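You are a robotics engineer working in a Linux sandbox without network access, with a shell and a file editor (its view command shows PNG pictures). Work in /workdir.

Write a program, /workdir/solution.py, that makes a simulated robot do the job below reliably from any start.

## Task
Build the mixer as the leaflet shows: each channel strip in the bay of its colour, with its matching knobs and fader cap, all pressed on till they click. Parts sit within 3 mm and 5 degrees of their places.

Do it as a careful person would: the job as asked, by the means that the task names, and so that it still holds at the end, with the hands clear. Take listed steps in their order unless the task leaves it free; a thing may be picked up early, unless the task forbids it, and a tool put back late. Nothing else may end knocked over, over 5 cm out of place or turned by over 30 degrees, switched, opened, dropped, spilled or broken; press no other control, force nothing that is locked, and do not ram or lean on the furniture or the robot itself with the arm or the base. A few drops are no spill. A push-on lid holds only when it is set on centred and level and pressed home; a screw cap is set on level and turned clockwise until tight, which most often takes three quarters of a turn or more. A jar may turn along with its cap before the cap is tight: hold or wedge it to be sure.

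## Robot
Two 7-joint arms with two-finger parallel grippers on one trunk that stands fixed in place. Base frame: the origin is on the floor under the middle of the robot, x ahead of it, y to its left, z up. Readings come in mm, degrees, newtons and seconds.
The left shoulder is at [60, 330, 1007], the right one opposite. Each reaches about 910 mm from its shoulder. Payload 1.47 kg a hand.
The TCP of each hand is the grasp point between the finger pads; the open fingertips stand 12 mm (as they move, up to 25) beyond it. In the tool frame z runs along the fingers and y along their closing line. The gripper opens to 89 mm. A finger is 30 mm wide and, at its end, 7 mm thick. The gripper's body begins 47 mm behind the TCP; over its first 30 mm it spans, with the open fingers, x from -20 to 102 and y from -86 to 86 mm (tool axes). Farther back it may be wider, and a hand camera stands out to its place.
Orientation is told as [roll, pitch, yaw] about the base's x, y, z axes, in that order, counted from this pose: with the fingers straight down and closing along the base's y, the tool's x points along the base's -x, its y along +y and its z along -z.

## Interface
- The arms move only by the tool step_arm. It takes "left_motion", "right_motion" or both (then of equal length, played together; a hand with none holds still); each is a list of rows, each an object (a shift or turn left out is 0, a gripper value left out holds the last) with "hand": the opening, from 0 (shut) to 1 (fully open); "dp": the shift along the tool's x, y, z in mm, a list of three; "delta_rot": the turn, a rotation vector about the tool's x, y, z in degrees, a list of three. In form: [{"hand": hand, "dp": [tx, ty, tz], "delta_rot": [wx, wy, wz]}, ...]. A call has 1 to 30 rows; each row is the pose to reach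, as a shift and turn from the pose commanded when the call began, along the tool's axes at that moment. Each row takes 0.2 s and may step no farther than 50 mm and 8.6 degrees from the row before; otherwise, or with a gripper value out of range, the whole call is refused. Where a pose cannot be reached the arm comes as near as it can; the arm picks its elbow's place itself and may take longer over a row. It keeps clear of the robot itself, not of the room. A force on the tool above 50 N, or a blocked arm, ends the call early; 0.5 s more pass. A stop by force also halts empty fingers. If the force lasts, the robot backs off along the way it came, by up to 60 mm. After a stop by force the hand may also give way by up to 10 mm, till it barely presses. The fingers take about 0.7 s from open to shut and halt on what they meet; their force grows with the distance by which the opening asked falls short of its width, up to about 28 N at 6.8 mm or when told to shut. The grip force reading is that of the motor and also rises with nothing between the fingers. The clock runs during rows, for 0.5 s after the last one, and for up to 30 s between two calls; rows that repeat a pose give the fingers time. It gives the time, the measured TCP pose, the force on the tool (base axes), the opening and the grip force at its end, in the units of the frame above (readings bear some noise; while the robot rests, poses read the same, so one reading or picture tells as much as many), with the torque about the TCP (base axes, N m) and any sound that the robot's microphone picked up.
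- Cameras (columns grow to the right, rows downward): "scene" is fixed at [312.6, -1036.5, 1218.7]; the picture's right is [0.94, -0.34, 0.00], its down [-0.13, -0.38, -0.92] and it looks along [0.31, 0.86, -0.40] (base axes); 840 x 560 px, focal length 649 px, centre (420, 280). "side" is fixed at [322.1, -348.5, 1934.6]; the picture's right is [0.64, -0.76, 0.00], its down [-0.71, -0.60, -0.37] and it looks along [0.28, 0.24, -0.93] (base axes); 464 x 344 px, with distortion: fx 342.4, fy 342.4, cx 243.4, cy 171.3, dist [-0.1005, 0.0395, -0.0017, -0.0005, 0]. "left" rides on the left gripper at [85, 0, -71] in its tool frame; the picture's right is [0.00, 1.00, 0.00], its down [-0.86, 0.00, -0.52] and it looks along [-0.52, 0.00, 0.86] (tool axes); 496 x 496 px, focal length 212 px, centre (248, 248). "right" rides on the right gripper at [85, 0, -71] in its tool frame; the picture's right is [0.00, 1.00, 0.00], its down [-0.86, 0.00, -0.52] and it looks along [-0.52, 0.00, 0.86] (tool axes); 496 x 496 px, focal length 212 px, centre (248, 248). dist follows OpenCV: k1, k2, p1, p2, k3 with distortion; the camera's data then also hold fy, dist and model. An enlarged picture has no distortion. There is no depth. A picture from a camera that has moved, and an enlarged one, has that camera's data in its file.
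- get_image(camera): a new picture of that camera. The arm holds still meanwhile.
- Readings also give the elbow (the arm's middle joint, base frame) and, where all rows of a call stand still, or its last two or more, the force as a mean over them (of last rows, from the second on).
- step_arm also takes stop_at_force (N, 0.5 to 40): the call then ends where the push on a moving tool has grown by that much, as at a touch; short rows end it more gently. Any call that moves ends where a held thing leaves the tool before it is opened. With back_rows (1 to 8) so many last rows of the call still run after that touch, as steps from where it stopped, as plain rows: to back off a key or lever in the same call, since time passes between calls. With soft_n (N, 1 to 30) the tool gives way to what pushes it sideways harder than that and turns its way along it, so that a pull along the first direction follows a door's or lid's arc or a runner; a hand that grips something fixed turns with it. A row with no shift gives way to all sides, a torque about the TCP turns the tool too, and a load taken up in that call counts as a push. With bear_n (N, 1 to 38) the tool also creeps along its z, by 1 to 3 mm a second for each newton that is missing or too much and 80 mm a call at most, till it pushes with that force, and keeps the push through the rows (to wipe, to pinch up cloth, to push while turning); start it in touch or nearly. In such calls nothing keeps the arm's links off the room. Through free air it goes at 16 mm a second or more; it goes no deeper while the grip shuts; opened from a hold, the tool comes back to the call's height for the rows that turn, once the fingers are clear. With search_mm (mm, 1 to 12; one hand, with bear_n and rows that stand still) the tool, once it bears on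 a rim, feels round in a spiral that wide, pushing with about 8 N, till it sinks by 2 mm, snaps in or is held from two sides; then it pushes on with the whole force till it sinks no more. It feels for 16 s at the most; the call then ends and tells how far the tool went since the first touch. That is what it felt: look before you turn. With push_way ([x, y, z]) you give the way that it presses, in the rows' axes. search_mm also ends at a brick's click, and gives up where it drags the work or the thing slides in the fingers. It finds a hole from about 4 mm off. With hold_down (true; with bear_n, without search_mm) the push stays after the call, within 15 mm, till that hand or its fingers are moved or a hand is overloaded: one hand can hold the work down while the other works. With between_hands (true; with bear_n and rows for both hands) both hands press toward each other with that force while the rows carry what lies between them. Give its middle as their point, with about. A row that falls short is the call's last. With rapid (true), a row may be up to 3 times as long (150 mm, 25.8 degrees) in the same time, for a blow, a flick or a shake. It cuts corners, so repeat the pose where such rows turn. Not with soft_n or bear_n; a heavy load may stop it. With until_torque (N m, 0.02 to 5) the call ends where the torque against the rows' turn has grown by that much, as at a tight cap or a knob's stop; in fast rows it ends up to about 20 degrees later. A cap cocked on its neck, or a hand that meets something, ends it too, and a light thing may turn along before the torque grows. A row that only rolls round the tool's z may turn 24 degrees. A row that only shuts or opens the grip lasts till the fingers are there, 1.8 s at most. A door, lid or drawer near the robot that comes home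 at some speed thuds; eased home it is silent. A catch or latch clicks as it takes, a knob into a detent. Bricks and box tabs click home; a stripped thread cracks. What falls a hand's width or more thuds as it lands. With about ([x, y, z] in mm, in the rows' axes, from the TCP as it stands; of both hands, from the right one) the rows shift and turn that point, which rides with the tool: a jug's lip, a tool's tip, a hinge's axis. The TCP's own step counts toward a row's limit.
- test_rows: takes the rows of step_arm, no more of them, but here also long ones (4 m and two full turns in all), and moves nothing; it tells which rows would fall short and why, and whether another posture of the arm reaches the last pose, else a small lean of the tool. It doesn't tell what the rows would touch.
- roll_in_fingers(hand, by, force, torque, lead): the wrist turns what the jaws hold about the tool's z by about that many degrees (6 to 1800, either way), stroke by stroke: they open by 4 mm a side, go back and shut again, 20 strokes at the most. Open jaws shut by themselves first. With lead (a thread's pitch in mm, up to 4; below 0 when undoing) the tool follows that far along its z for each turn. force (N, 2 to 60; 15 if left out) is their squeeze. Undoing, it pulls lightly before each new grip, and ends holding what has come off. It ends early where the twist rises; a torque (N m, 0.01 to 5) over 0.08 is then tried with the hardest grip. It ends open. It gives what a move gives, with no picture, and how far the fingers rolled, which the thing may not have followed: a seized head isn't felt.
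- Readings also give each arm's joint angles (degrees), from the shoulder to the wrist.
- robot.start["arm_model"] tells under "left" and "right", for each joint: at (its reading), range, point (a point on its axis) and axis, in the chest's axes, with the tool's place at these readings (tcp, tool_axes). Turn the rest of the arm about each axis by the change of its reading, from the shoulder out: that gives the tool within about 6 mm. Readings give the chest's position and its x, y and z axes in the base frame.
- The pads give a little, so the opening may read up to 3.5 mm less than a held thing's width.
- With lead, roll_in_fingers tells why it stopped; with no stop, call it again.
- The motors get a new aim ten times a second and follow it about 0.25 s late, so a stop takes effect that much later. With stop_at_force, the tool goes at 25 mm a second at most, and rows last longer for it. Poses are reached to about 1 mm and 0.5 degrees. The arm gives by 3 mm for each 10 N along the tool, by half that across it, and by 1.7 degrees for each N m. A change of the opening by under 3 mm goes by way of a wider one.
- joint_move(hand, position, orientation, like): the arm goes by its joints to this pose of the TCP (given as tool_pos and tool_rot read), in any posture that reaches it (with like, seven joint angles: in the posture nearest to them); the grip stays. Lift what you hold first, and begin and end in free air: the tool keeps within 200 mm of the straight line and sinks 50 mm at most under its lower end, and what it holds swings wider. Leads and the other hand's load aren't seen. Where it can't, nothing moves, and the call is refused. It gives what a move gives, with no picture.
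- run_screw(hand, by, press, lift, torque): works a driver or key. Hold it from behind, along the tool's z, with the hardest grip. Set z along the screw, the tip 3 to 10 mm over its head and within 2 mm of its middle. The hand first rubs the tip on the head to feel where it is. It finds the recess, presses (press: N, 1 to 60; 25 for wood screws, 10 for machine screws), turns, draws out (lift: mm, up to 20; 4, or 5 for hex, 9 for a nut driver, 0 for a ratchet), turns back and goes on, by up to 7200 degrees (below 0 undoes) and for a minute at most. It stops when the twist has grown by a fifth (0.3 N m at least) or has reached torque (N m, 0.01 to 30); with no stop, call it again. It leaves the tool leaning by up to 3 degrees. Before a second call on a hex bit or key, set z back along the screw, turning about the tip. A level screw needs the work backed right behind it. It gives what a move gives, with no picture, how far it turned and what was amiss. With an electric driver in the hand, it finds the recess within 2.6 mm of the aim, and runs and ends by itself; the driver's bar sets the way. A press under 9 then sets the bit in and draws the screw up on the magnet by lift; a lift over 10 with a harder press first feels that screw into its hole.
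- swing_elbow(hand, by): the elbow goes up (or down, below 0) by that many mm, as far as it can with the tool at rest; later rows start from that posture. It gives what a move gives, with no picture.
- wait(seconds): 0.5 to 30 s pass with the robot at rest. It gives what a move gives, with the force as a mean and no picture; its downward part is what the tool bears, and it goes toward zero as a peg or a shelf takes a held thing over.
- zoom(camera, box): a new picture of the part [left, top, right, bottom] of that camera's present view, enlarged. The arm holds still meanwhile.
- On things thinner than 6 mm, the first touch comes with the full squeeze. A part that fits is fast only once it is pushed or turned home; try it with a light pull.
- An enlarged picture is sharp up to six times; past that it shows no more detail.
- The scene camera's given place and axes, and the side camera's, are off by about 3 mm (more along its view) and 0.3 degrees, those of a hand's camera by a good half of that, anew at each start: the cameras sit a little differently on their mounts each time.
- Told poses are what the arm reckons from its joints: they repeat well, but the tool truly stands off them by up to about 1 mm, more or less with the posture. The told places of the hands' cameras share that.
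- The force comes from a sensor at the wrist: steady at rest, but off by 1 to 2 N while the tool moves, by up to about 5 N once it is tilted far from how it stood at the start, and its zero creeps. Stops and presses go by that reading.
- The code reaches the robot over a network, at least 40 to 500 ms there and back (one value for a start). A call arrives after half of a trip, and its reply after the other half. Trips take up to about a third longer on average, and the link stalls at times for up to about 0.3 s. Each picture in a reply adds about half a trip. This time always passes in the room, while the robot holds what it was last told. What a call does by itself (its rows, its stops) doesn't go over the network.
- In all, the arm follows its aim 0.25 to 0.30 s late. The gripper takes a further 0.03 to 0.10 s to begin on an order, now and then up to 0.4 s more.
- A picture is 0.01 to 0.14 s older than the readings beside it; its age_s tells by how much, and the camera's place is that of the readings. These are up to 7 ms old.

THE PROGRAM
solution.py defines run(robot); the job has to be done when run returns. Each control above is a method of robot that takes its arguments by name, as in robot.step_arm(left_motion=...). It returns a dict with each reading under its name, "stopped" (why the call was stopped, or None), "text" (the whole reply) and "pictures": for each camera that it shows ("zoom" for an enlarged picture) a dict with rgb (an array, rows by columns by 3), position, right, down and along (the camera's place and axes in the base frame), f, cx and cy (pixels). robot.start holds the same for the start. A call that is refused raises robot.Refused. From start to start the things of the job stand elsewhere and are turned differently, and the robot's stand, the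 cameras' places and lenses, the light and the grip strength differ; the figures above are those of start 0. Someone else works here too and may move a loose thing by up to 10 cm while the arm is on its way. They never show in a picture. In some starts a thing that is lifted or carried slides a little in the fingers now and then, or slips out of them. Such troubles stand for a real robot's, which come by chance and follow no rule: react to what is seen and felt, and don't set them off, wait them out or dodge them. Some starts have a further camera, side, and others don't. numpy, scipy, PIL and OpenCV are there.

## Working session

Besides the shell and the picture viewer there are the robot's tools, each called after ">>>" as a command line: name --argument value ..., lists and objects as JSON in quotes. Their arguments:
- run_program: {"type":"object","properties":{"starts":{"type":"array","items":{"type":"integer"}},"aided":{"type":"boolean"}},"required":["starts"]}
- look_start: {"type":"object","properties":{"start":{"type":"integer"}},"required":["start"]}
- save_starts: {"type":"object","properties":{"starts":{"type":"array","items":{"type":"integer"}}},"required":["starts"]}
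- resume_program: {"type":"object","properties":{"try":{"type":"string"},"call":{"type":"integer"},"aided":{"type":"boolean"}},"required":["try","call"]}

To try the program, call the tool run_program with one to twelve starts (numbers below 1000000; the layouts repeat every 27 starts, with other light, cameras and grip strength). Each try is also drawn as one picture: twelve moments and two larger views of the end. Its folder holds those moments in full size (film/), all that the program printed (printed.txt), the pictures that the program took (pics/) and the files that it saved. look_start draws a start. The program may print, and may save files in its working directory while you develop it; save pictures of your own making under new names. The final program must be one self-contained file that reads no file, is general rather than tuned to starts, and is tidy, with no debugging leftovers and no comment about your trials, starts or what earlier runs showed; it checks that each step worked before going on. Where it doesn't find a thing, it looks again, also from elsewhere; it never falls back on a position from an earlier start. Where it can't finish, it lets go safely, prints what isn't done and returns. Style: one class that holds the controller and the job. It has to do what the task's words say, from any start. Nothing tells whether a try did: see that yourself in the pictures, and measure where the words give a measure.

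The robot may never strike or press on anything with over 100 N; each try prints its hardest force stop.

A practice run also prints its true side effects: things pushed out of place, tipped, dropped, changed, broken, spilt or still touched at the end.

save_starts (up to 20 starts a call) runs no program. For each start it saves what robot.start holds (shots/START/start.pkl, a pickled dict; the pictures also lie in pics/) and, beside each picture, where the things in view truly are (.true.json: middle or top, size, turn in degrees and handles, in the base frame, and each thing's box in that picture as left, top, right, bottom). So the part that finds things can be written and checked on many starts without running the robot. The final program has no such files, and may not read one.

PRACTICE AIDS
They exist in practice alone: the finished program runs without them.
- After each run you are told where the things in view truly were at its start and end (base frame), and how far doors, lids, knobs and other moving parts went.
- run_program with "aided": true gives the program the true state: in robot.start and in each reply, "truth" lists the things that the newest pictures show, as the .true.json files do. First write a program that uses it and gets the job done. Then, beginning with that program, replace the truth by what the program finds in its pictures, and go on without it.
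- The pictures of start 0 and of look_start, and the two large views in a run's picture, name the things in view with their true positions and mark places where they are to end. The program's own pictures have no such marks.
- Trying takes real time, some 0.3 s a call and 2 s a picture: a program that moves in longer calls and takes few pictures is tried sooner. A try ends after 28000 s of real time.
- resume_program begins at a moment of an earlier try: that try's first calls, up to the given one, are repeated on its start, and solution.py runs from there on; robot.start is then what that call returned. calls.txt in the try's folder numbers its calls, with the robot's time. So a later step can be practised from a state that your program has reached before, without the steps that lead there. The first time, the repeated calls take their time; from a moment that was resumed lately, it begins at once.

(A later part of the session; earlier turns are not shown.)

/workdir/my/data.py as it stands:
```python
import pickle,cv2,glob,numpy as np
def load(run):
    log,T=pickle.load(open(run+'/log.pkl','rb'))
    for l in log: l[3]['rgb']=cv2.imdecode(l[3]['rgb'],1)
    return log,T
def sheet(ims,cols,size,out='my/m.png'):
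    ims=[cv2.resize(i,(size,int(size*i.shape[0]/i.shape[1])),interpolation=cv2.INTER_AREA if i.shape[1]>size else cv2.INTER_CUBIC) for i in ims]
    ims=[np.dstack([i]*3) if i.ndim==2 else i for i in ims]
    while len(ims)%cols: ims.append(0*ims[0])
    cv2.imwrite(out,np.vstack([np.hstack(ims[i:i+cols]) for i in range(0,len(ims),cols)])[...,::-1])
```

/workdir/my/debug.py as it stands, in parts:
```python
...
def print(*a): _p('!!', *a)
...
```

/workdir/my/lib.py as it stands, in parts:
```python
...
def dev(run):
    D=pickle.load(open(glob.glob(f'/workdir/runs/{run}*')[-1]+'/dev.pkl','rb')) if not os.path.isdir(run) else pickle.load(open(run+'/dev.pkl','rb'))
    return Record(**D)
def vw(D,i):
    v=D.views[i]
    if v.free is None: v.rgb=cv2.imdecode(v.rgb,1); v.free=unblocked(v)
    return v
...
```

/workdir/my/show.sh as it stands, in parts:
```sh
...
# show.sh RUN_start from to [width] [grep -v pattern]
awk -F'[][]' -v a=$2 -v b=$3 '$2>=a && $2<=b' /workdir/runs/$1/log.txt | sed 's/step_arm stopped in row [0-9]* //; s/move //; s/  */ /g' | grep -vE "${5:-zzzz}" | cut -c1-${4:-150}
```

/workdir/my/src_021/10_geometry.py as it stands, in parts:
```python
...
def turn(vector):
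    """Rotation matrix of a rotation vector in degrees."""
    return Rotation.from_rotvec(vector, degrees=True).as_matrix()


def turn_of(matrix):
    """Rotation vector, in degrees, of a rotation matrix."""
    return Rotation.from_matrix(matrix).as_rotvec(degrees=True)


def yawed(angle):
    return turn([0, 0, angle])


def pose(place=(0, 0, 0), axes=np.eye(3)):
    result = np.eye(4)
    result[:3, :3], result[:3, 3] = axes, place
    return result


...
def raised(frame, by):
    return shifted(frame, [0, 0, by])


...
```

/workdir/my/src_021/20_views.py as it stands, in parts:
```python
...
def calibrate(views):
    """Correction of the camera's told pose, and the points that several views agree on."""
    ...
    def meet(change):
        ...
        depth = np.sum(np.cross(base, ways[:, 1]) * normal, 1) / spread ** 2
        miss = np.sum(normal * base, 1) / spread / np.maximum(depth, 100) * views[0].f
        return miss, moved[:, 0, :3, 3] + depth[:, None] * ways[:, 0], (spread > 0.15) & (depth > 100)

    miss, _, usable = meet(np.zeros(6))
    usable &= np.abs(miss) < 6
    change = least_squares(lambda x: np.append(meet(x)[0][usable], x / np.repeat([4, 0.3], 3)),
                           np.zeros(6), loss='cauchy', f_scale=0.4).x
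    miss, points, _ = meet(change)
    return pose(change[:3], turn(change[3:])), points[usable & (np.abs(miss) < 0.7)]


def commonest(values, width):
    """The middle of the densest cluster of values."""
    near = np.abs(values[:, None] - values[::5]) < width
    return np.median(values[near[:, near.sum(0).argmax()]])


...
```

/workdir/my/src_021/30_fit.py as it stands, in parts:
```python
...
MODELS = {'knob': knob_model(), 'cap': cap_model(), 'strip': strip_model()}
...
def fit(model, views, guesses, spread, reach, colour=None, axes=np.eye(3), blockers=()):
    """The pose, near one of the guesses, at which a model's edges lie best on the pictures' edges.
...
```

>>> resume_program --try "021_start336" --call 300

```text
start 336: the program ran to its end; ended at 876 s after 222 calls; force stops 0; side effects: none; picture: runs/022_start336/film.png
truly, at the start (base frame, mm): channel strip middle [621.0, 176.0, 793.0], turned -98.0 degrees; mixer knob middle [725.0, -577.0, 768.0], turned -66.0 degrees; mixer knob middle [657.0, -354.0, 776.0], turned -72.0 degrees; fader cap middle [583.0, -490.0, 774.0], turned 32.0 degrees; channel strip middle [696.0, 384.0, 793.0], turned -85.0 degrees; mixer knob middle [535.0, -268.0, 768.0], turned -107.0 degrees; mixer knob middle [545.0, -554.0, 768.0], turned -62.0 degrees; fader cap middle [759.0, -508.0, 766.0], turned 173.0 degrees; channel strip middle [612.0, 114.0, 793.0], turned -98.0 degrees; mixer knob middle [641.0, -591.0, 768.0], turned -85.0 degrees; mixer knob middle [596.0, -248.0, 768.0], turned 154.0 degrees; fader cap middle [574.0, 24.0, 766.0], turned -131.0 degrees; channel strip middle [638.0, 301.0, 793.0], turned -98.0 degrees; mixer knob middle [611.0, -634.0, 768.0], turned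 87.0 degrees; mixer knob middle [713.0, -272.0, 768.0], turned 37.0 degrees; fader cap middle [519.0, -516.0, 766.0], turned 52.0 degrees
truly, at the end (base frame, mm): channel strip middle [740.0, -16.0, 794.0], turned -90.0 degrees; mixer knob middle [725.0, -577.0, 768.0], turned -66.0 degrees; mixer knob middle [798.0, -16.0, 816.0], turned -91.0 degrees; fader cap middle [583.0, -490.0, 774.0], turned 32.0 degrees; channel strip middle [740.0, -58.0, 793.0], turned -90.0 degrees; mixer knob middle [798.0, -58.0, 815.0], turned -96.0 degrees; mixer knob middle [545.0, -554.0, 768.0], turned -62.0 degrees; fader cap middle [700.0, -58.0, 815.0], turned -90.0 degrees; channel strip middle [740.0, -100.0, 793.0], turned -90.0 degrees; mixer knob middle [641.0, -591.0, 768.0], turned -85.0 degrees; mixer knob middle [596.0, -248.0, 768.0], turned 154.0 degrees; fader cap middle [700.0, -100.0, 816.0], turned -91.0 degrees; channel strip middle [740.0, -142.0, 793.0], turned -90.0 degrees; mixer knob middle [611.0, -634.0, 768.0], turned 87.0 degrees; mixer knob middle [713.0, -272.0, 768.0], turned 37.0 degrees; fader cap middle [700.0, -142.0, 816.0], turned 90.0 degrees
```

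```bash
cd /workdir; d=$(ls -d runs/* | tail -1); echo $d; sed 's/step_arm stopped in row [0-9]* //; s/move //; s/  */ /g' $d/log.txt | grep -v "fit " | cut -c1-420
```

```text
runs/022_start336
[0] F0 [ 0.5 -0.1 -0.4]
[1] (right hand): TOUCH | heard: snap, pop F [0.7, -0.1, 0.4] w 15.1
[1] press err [0.2 0. 6.1] F [0.7, -0.1, 0.4]
[9] PULL -0.6:-1.2 0.8:-1.3 1.4:-1.7 2.3:-1.9 4.0:-1.2 4.1:-1.7 5.4:-1.8 6.5:-2.0 | F [-0.6 0.2 -2. ] xy [0.3 0.1]
[10] back [0.4 0. 2.6]
[18] (right hand): TOUCH | heard: snap F [1.1, -0.5, -0.2] w 18.4
[18] press err [0.2 0.1 8.5] F [1.1, -0.5, -0.2]
[18] TAP red strip -45 8 h 0.5
[25] step_arm | heard: pop F [0.9, -0.6, -0.4] w 15.1
[33] PULL -0.7:-0.1 0.6:-0.2 1.1:-1.8 2.9:-1.4 3.3:-2.0 4.3:-1.8 5.1:-1.6 6.9:-1.5 | F [-0.9 -0.2 -1.5] xy [0.8 0.8]
[34] back [ 0.6 -0.3 1.5]
[41] (right hand): TOUCH | F [0.5, -0.5, 0.2] w 18.4
[41] press err [0.7 0.1 8.5] F [0.5, -0.5, 0.2]
[41] TAP yellow strip -45 8 h 0.5
[46] (right hand): TOUCH | F [0.6, -0.1, 0.6] w 18.1
[46] press err [0.4 0.1 8.5] F [0.6, -0.1, 0.6]
[46] TAP green strip -45 8 h 0.5
[51] (right hand): TOUCH | F [0.7, -0.4, 0.4] w 18.4
[51] press err [0.5 0.3 8.4] F [0.7, -0.4, 0.4]
[51] TAP blue strip -45 8 h 0.4
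[52] PLAN yellow rear knob t 602.7 right [ 536.3 -265.8 8.7] h-1 t38 open 28 sw 0 -> SEAT h15 t38 cost 1.0
[82] KNOB DOWN 3.9:0.5 4.0:0.2 3.0:0.2 1.8:0.2 1.9:0.2 1.1:0.1 0.3:0.8 0.2:2.1 0.1:2.5 -1.0:2.8 <heard: snap> -1.1:4.0 -1.3:4.3 -1.4:5.1 | F [-0.6 -0.8 5.1] xy [0.1 0.2]
[88] KNOB UP -1.5:4.2 -1.5:3.2 -1.4:1.5 -1.4:-1.1 -1.4:-3.9 -1.3:-6.7 | F [-0.6 -0.4 -6.7] xy [0.2 0.2]
[91] PLAN green fader cap t 664.5 right [575.2 25.8 6.4] h-41 t30 open 26 sw 0 -> SEAT h-0 t30 cost 0.9
[123] CAP DOWN 4.2:0.0 2.8:0.1 1.9:0.1 1.1:0.0 1.0:2.0 0.9:3.6 0.9:5.0 0.8:6.1 0.8:7.4 0.7:8.7 -0.3:9.3 <heard: snap> -0.4:11.1 -0.4:12.1 -0.5:13.2 | F [-7.6 -2.6 13.2] xy [ 0. -0.1]
[135] CAP UP -0.6:11.8 -0.7:9.7 -0.8:7.9 -0.8:6.0 -0.9:4.6 -0.9:3.6 -0.9:2.4 -0.9:0.6 0.2:0.6 <heard: pop> 1.1:0.0 2.2:-0.3 3.1:0.0 | F [ 0. -0.2 0. ] xy [0.4 0.2]
[143] (right hand): TOUCH | F [0.9, -0.4, 0.4] w 18.4
[143] press err [0.4 0.7 8.3] F [0.9, -0.4, 0.4]
[143] TAP green strip -12 8 h 0.3
[144] PLAN blue fader cap t 746.6 right [ 520.8 -514.5 6.6] h-39 t30 open 26 sw 0 -> SEAT h-0 t30 cost 0.8
[161] (right hand): TOUCH | F [0.9, 0.2, 0.8] w 14.0
[161] press err [0.3 0.3 7.8] F [0.9, 0.2, 0.8]
[161] press7 0.7534519647240785
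[168] PULL 1.8:0.0 2.7:0.1 3.9:0.2 4.7:0.1 6.0:-0.1 7.0:0.1 8.1:0.2 | F [ 0.1 -0.1 0.2] xy [0.3 0.1]
[169] back [-0.3 -0.2 0.4]
[170] (right hand): TOUCH | heard: snap F [0.3, -0.3, -0.7] w 14.0
[170] press err [-0.1 -0.1 11.4] F [0.3, -0.3, -0.7]
[170] press12 -0.6465480352758988
[175] PULL -0.6:-2.6 3.9:0.7 <heard: pop> 3.5:-0.3 4.4:-0.1 5.7:-0.1 | F [-0.2 0. -0.1] xy [ 0.4 -0.1]
[176] back [0.2 0.1 0.9]
[183] (right hand): TOUCH | F [0.9, -0.2, 0.4] w 18.4
[183] press err [0.4 0.2 8.4] F [0.9, -0.2, 0.4]
[183] TAP blue strip -12 8 h 0.4
[184] PLAN yellow fader cap t 814.3 right [ 760.7 -506. 7. ] h-7 t30 open 36 sw 0 -> SEAT h90 t30 cost 5.1
[203] (right hand): TOUCH | F [0.9, 0.4, 1.1] w 24.0
[203] press err [ 0.8 0. 13.7] F [0.9, 0.4, 1.1]
[203] press4 9.722579299046117
[221] TIP DOWN 2.9:0.3 1.6:0.1 0.8:0.4 0.3:1.8 0.2:3.5 0.1:4.4 0.1:4.4 -0.2:5.6 -0.4:6.3 -0.8:7.1 <heard: snap> -1.5:7.6 -2.5:7.6 -2.7:8.7 | F [-1.4 0.6 8.7] xy [0.7 0.9]
[222] up 
```

```bash
cd /workdir; python - <<'E'
from PIL import Image
ims=[]
for s in ('326','336','328'):
    im=Image.open(f'runs/021_start{s}/film.png').crop((130,700,560,850)).resize((1290,450),Image.LANCZOS); ims.append(im)
o=Image.new('RGB',(1290,1350)); [o.paste(im,(0,450*i)) for i,im in enumerate(ims)]; o.resize((1000,1046),Image.LANCZOS).save('my/o.png')
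E
grep -h -o "heard: [a-z, ]*" runs/0{18,21}_*/{log,printed}.txt 2>/dev/null | sort | uniq -c
```

```text
     15 heard: pop 
    272 heard: snap 
     24 heard: snap, pop 
      3 heard: thud 
      1 heard: thud, thud 
```

View /workdir/my/o.png

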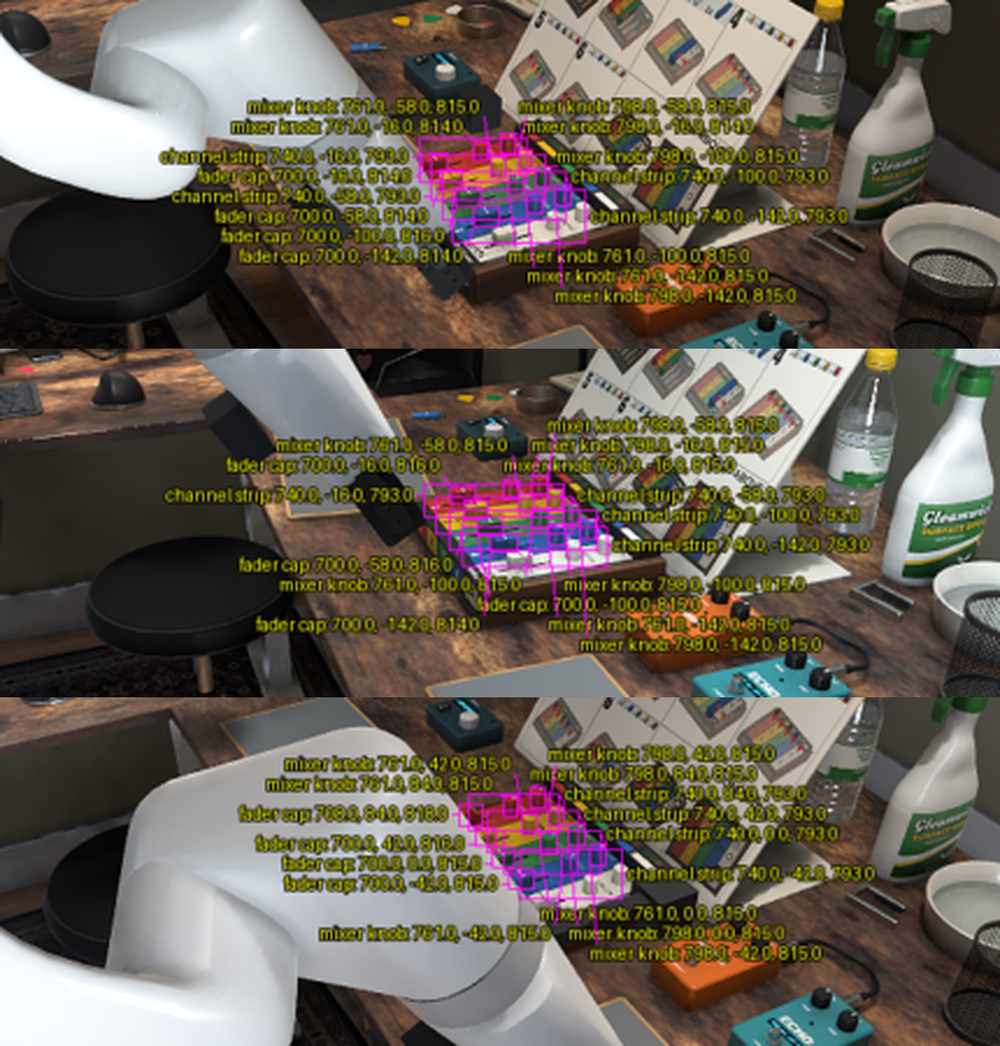

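```bash
cd /workdir/my; cat > t22.py <<'E'
from lib import *
import sys
for run in '303 326 328 332 333 336'.split():
    D=dev('021_start'+run); K=[]
    for n,who,ids,col,P,q,G,k,bl in D.fits:
        if who!='measure_held' or k=='strip' or len(G)!=9: continue
        v=vw(D,ids[0]); E=G[4]; axes=v.tool[:3,:3]; m=MODELS[k]
        sh=lambda r:' | q%.2f s%2.0f %5.1f %5.1f %5.1f p%5.1f y%5.1f'%(r.quality,r.score,*(r.pose[:3,3]-E[:3,3]),*turn_of(r.pose[:3,:3]@E[:3,:3].T)[1:])
        a=fit(m,[v],G,[3,3,3,.7,.7,2],3,None)
        if k=='cap':
            if abs(a.pose[0,3]-E[0,3])<1.7: continue
            g=[pose(E[:3,3]+axes@(x,0,z),turn(axes[:,1]*an)@E[:3,:3]) for x,z,an in itertools.product((-4,0,4),(-3,0,3),range(-20,21,10))]
            print(run,n,k,'%-6s'%col,sh(a),sh(fit(m,[v],g,[4,3,4,4,8,4],4,None,axes)))
        else:
            b=fit(m,[v],G,[3,3,3,.7,.7,2],3,col)
            c=fit(m,[v],[b.pose@pose(axes=yawed(y)) for y in range(-12,13,4)],[1,1,1,.7,.7,6],1,None)
            K.append([b.quality,a.quality,np.linalg.norm((a.pose-b.pose)[:2,3]),a.pose[0,3]-E[0,3],turn_of(c.pose[:3,:3]@E[:3,:3].T)[2],turn_of(b.pose[:3,:3]@E[:3,:3].T)[2]])
    for r,t in zip(np.array(K).T,('q col','q plain','dxy','dx','yaw wide','yaw now')): print('   ',t,' '.join('%5.1f'%x if t[0]!='q' else '%5.2f'%x for x in r[:13]))
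E
python t22.py
cat > t23.py <<'E'
from lib import *
src=open('/workdir/src/20_views.py').read()
src=src.replace("    miss, points, _ = meet(change)\n","""    miss, points, _ = meet(change)
    good = usable & (np.abs(miss) < 0.7) & (np.abs(points[:, 1]) < 450) & (np.abs(points[:, 2]) < 15)
    level = commonest(points[good, 2], 2); good &= np.abs(points[:, 2] - level) < 3
    out=[(level,change.copy(),np.sum(np.log1p((miss[usable]/.4)**2)),usable.sum(),good.sum())]
    for w in (0.5,2):
        change = least_squares(lambda x: np.concatenate([meet(x)[0][usable], x / np.repeat([4, 0.3], 3), np.full(int(40*w),meet(x)[1][good,2].mean()/12)]), change, loss='cauchy', f_scale=0.4).x
        miss, points, _ = meet(change); out.append((points[good,2].mean(),change.copy(),np.sum(np.log1p((miss[usable]/.4)**2))))
    return out
""")
exec(src)
for run in '326 328 332 333 336 303'.split():
    D=dev('021_start'+run)
    for a in D.arms:
        V=[vw(D,v.id) for v in D.views[:12] if v.hand==a.hand]
        for v in V: v.lens=raised(v.lens,a.desk-760)@np.linalg.inv(a.correction)
        o=calibrate(V); print(run,a.hand,o[0][3:],*[' | %.1f %s %.0f'%(l[0],np.round(l[1][:3],1),l[2]) for l in o])
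E
python t23.py
```

```text
303 1746 cap yellow  | q0.87 s15  -1.8   2.2  -1.1 p -0.1 y  0.4  | q0.67 s 9  -4.0   0.9  -6.1 p  6.3 y  1.6
    q col  0.72  0.71  0.73  0.68  0.58  0.72  0.76  0.87  0.62
    q plain  0.78  0.81  0.81  0.79  0.68  0.81  0.83  0.86  0.73
    dxy   0.1   0.2   0.0   0.3   0.1   0.2   0.0   0.0   0.1
    dx   0.9  -1.8   1.5   1.5  -0.1   0.2   1.0  -0.4  -0.6
    yaw wide   2.1   1.4  -5.3  -3.5   0.4  -0.8   1.5   0.9  -6.0
    yaw now   0.1   0.1  -1.0  -0.3   0.6   0.7   0.6   0.2  -1.0
326 701 cap green   | q0.86 s16  -2.2   1.3  -0.5 p -0.1 y -0.1  | q0.86 s17  -2.4   1.3  -1.2 p -0.9 y -0.0
326 722 cap blue    | q0.61 s 7  -2.2   1.6   0.1 p -0.1 y  0.3  | q0.55 s 6  -2.6   1.1  -4.8 p-12.2 y  0.6
326 1011 cap white   | q0.77 s13  -1.8   1.3   1.3 p -0.2 y  0.2  | q0.83 s15  -5.5   1.1  -6.6 p 10.2 y  0.3
    q col  0.73  0.67  0.85  0.78  0.62  0.70  0.76  0.79  0.86  0.66
    q plain  0.80  0.75  0.87  0.79  0.84  0.79  0.85  0.89  0.89  0.83
    dxy   0.0   0.2   0.1   0.1   0.1   0.1   0.1   0.1   0.1   0.1
    dx   1.1   1.1   0.4   0.5   0.5   0.9   1.3  -1.0  -0.7  -1.7
    yaw wide  -1.2  -7.7  -0.3  -1.1  -2.3   3.2   0.4   0.7   0.6   0.7
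    yaw now  -0.4  -1.4   0.1  -0.1  -0.3  -0.2  -0.3  -0.1  -0.2   0.4
328 597 cap red     | q0.74 s12  -2.2  -0.7  -0.4 p -0.1 y  0.6  | q0.84 s16  -2.4  -1.1  -1.0 p -0.8 y  0.6
    q col  0.69  0.66  0.72  0.72  0.70  0.78  0.73  0.80  0.69  0.69
    q plain  0.72  0.76  0.84  0.86  0.88  0.81  0.76  0.89  0.82  0.79
    dxy   0.2   0.1   0.1   0.0   0.3   0.2   0.2   0.1   0.4   0.0
    dx  -1.5   0.3   0.6  -1.7   0.4  -0.7  -1.0  -0.0  -1.4   0.0
    yaw wide  10.6  -1.7  -3.3  -0.9  -0.7   0.9   6.6  -1.1   0.6   0.9
    yaw now   1.0  -0.9  -1.2  -0.2   0.1   0.4   1.1  -0.3   0.6   0.3
    q col  0.71  0.68  0.67  0.79  0.53  0.73  0.69  0.63  0.74
    q plain  0.74  0.78  0.82  0.85  0.68  0.77  0.80  0.79  0.83
    dxy   0.0   0.2   0.0   0.0   0.2   0.0   0.1   0.0   0.1
    dx  -0.3  -2.6  -1.3  -0.6  -0.5  -0.3  -1.7  -1.4  -0.3
    yaw wide   0.2   2.2   1.1  -0.5  -0.5   4.3   2.3  -0.4  -0.3
    yaw now   0.4  -0.3   0.2  -0.7  -0.1   0.1   0.3   0.4  -0.3
333 1287 cap blue    | q0.70 s10  -2.0  -1.0  -0.6 p -0.1 y -0.1  | q0.71 s11  -3.9  -1.1  -4.5 p  5.0 y  0.5
    q col  0.78  0.73  0.73  0.65  0.68  0.80  0.74  0.78  0.75  0.76  0.69  0.68  0.83
    q plain  0.82  0.78  0.82  0.78  0.79  0.83  0.84  0.80  0.83  0.83  0.77  0.78  0.86
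    dxy   0.1   0.2   0.3   0.1   0.9   0.1   0.5   0.1   0.0   0.0   0.1   0.2   0.1
    dx  -2.5  -0.8  -0.4  -0.2  -1.0  -0.1   0.3   0.1  -0.9  -0.2  -1.7  -0.9  -1.2
    yaw wide  -1.6   1.7   1.7   4.6   5.1   0.0  -0.4  -0.7   1.1  -2.5   0.7   1.2   0.0
    yaw now  -0.5   0.5   0.6   1.3   0.6   0.2   0.0  -0.6   0.2  -0.9   0.1   0.4  -0.3
    q col  0.64  0.69  0.80  0.76  0.65  0.73  0.71  0.60  0.76  0.74
    q plain  0.78  0.77  0.87  0.85  0.86  0.82  0.79  0.73  0.82  0.80
    dxy   0.1   0.1   0.1   0.0   0.3   0.0   0.1   0.4   0.1   0.0
    dx  -0.5  -0.2  -0.2   1.7   0.4  -1.5   0.5   0.8   1.2   2.1
    yaw wide   0.1  -3.7   0.0  -0.9   0.1  -2.9   0.1   0.5   1.0   1.4
    yaw now   0.2  -0.8  -0.2  -0.4   0.1  -0.8  -0.5  -0.7   1.0  -0.2
326 left (np.int64(720), np.int64(306))  | -0.9 [-1.7  1.9 -0.5] 324  | -0.6 [-1.8  1.9 -0.7] 324  | -0.3 [-1.9  1.9 -1. ] 324
326 right (np.int64(1127), np.int64(472))  | 1.2 [ 0.2 -0.3  4.5] 494  | 1.1 [ 0.1 -0.3  4.7] 494  | 0.8 [ 0.  -0.3  5. ] 495
328 left (np.int64(655), np.int64(159))  | -2.5 [1.1 1.5 3.2] 292  | -1.8 [0.9 1.5 2.7] 293  | -1.0 [0.6 1.4 1.9] 298
328 right (np.int64(1829), np.int64(933))  | 1.2 [-1.6 -1.5 -0.5] 639  | 1.1 [-1.7 -1.5 -0.3] 640  | 0.9 [-1.8 -1.5 -0.1] 641
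332 left (np.int64(535), np.int64(209))  | 2.1 [-1.1  0.9 -1.4] 220  | 1.6 [-0.8  1.  -0.7] 222  | 0.8 [-0.5  1.1  0.1] 225
332 right (np.int64(2014), np.int64(659))  | -0.2 [ 1.1 -1.8  4.7] 466  | -0.2 [ 1.1 -1.8  4.7] 466  | -0.1 [ 1.1 -1.9  4.6] 466
333 left (np.int64(532), np.int64(135))  | 1.2 [-1.4 -0.8  1.9] 286  | 0.8 [-1.2 -0.8  2.4] 286  | 0.4 [-1.  -0.8  2.8] 287
333 right (np.int64(1230), np.int64(344))  | 2.0 [ 1.3 -2.8 -2.1] 533  | 1.8 [ 1.2 -2.8 -1.8] 533  | 1.3 [ 1.  -2.9 -1.3] 537
336 left (np.int64(706), np.int64(402))  | 0.2 [ 1.6  1.1 -0.1] 223  | 0.1 [ 1.7  1.1 -0.1] 223  | 0.1 [ 1.7  1.1 -0. ] 223
336 right (np.int64(1448), np.int64(493))  | -0.8 [-0.6  0.8  2.7] 502  | -0.7 [-0.6  0.8  2.6] 502  | -0.5 [-0.5  0.8  2.4] 503
303 left (np.int64(893), np.int64(451))  | -1.3 [ 0.  -0.9  1.9] 288  | -1.1 [-0.1 -0.9  1.7] 289  | -0.7 [-0.2 -0.9  1.3] 290
303 right (np.int64(1403), np.int64(424))  | -1.0 [ 2.4 -0.3  0.1] 563  | -0.9 [ 2.4 -0.3 -0. ] 563  | -0.6 [ 2.5 -0.3 -0.3] 564
```

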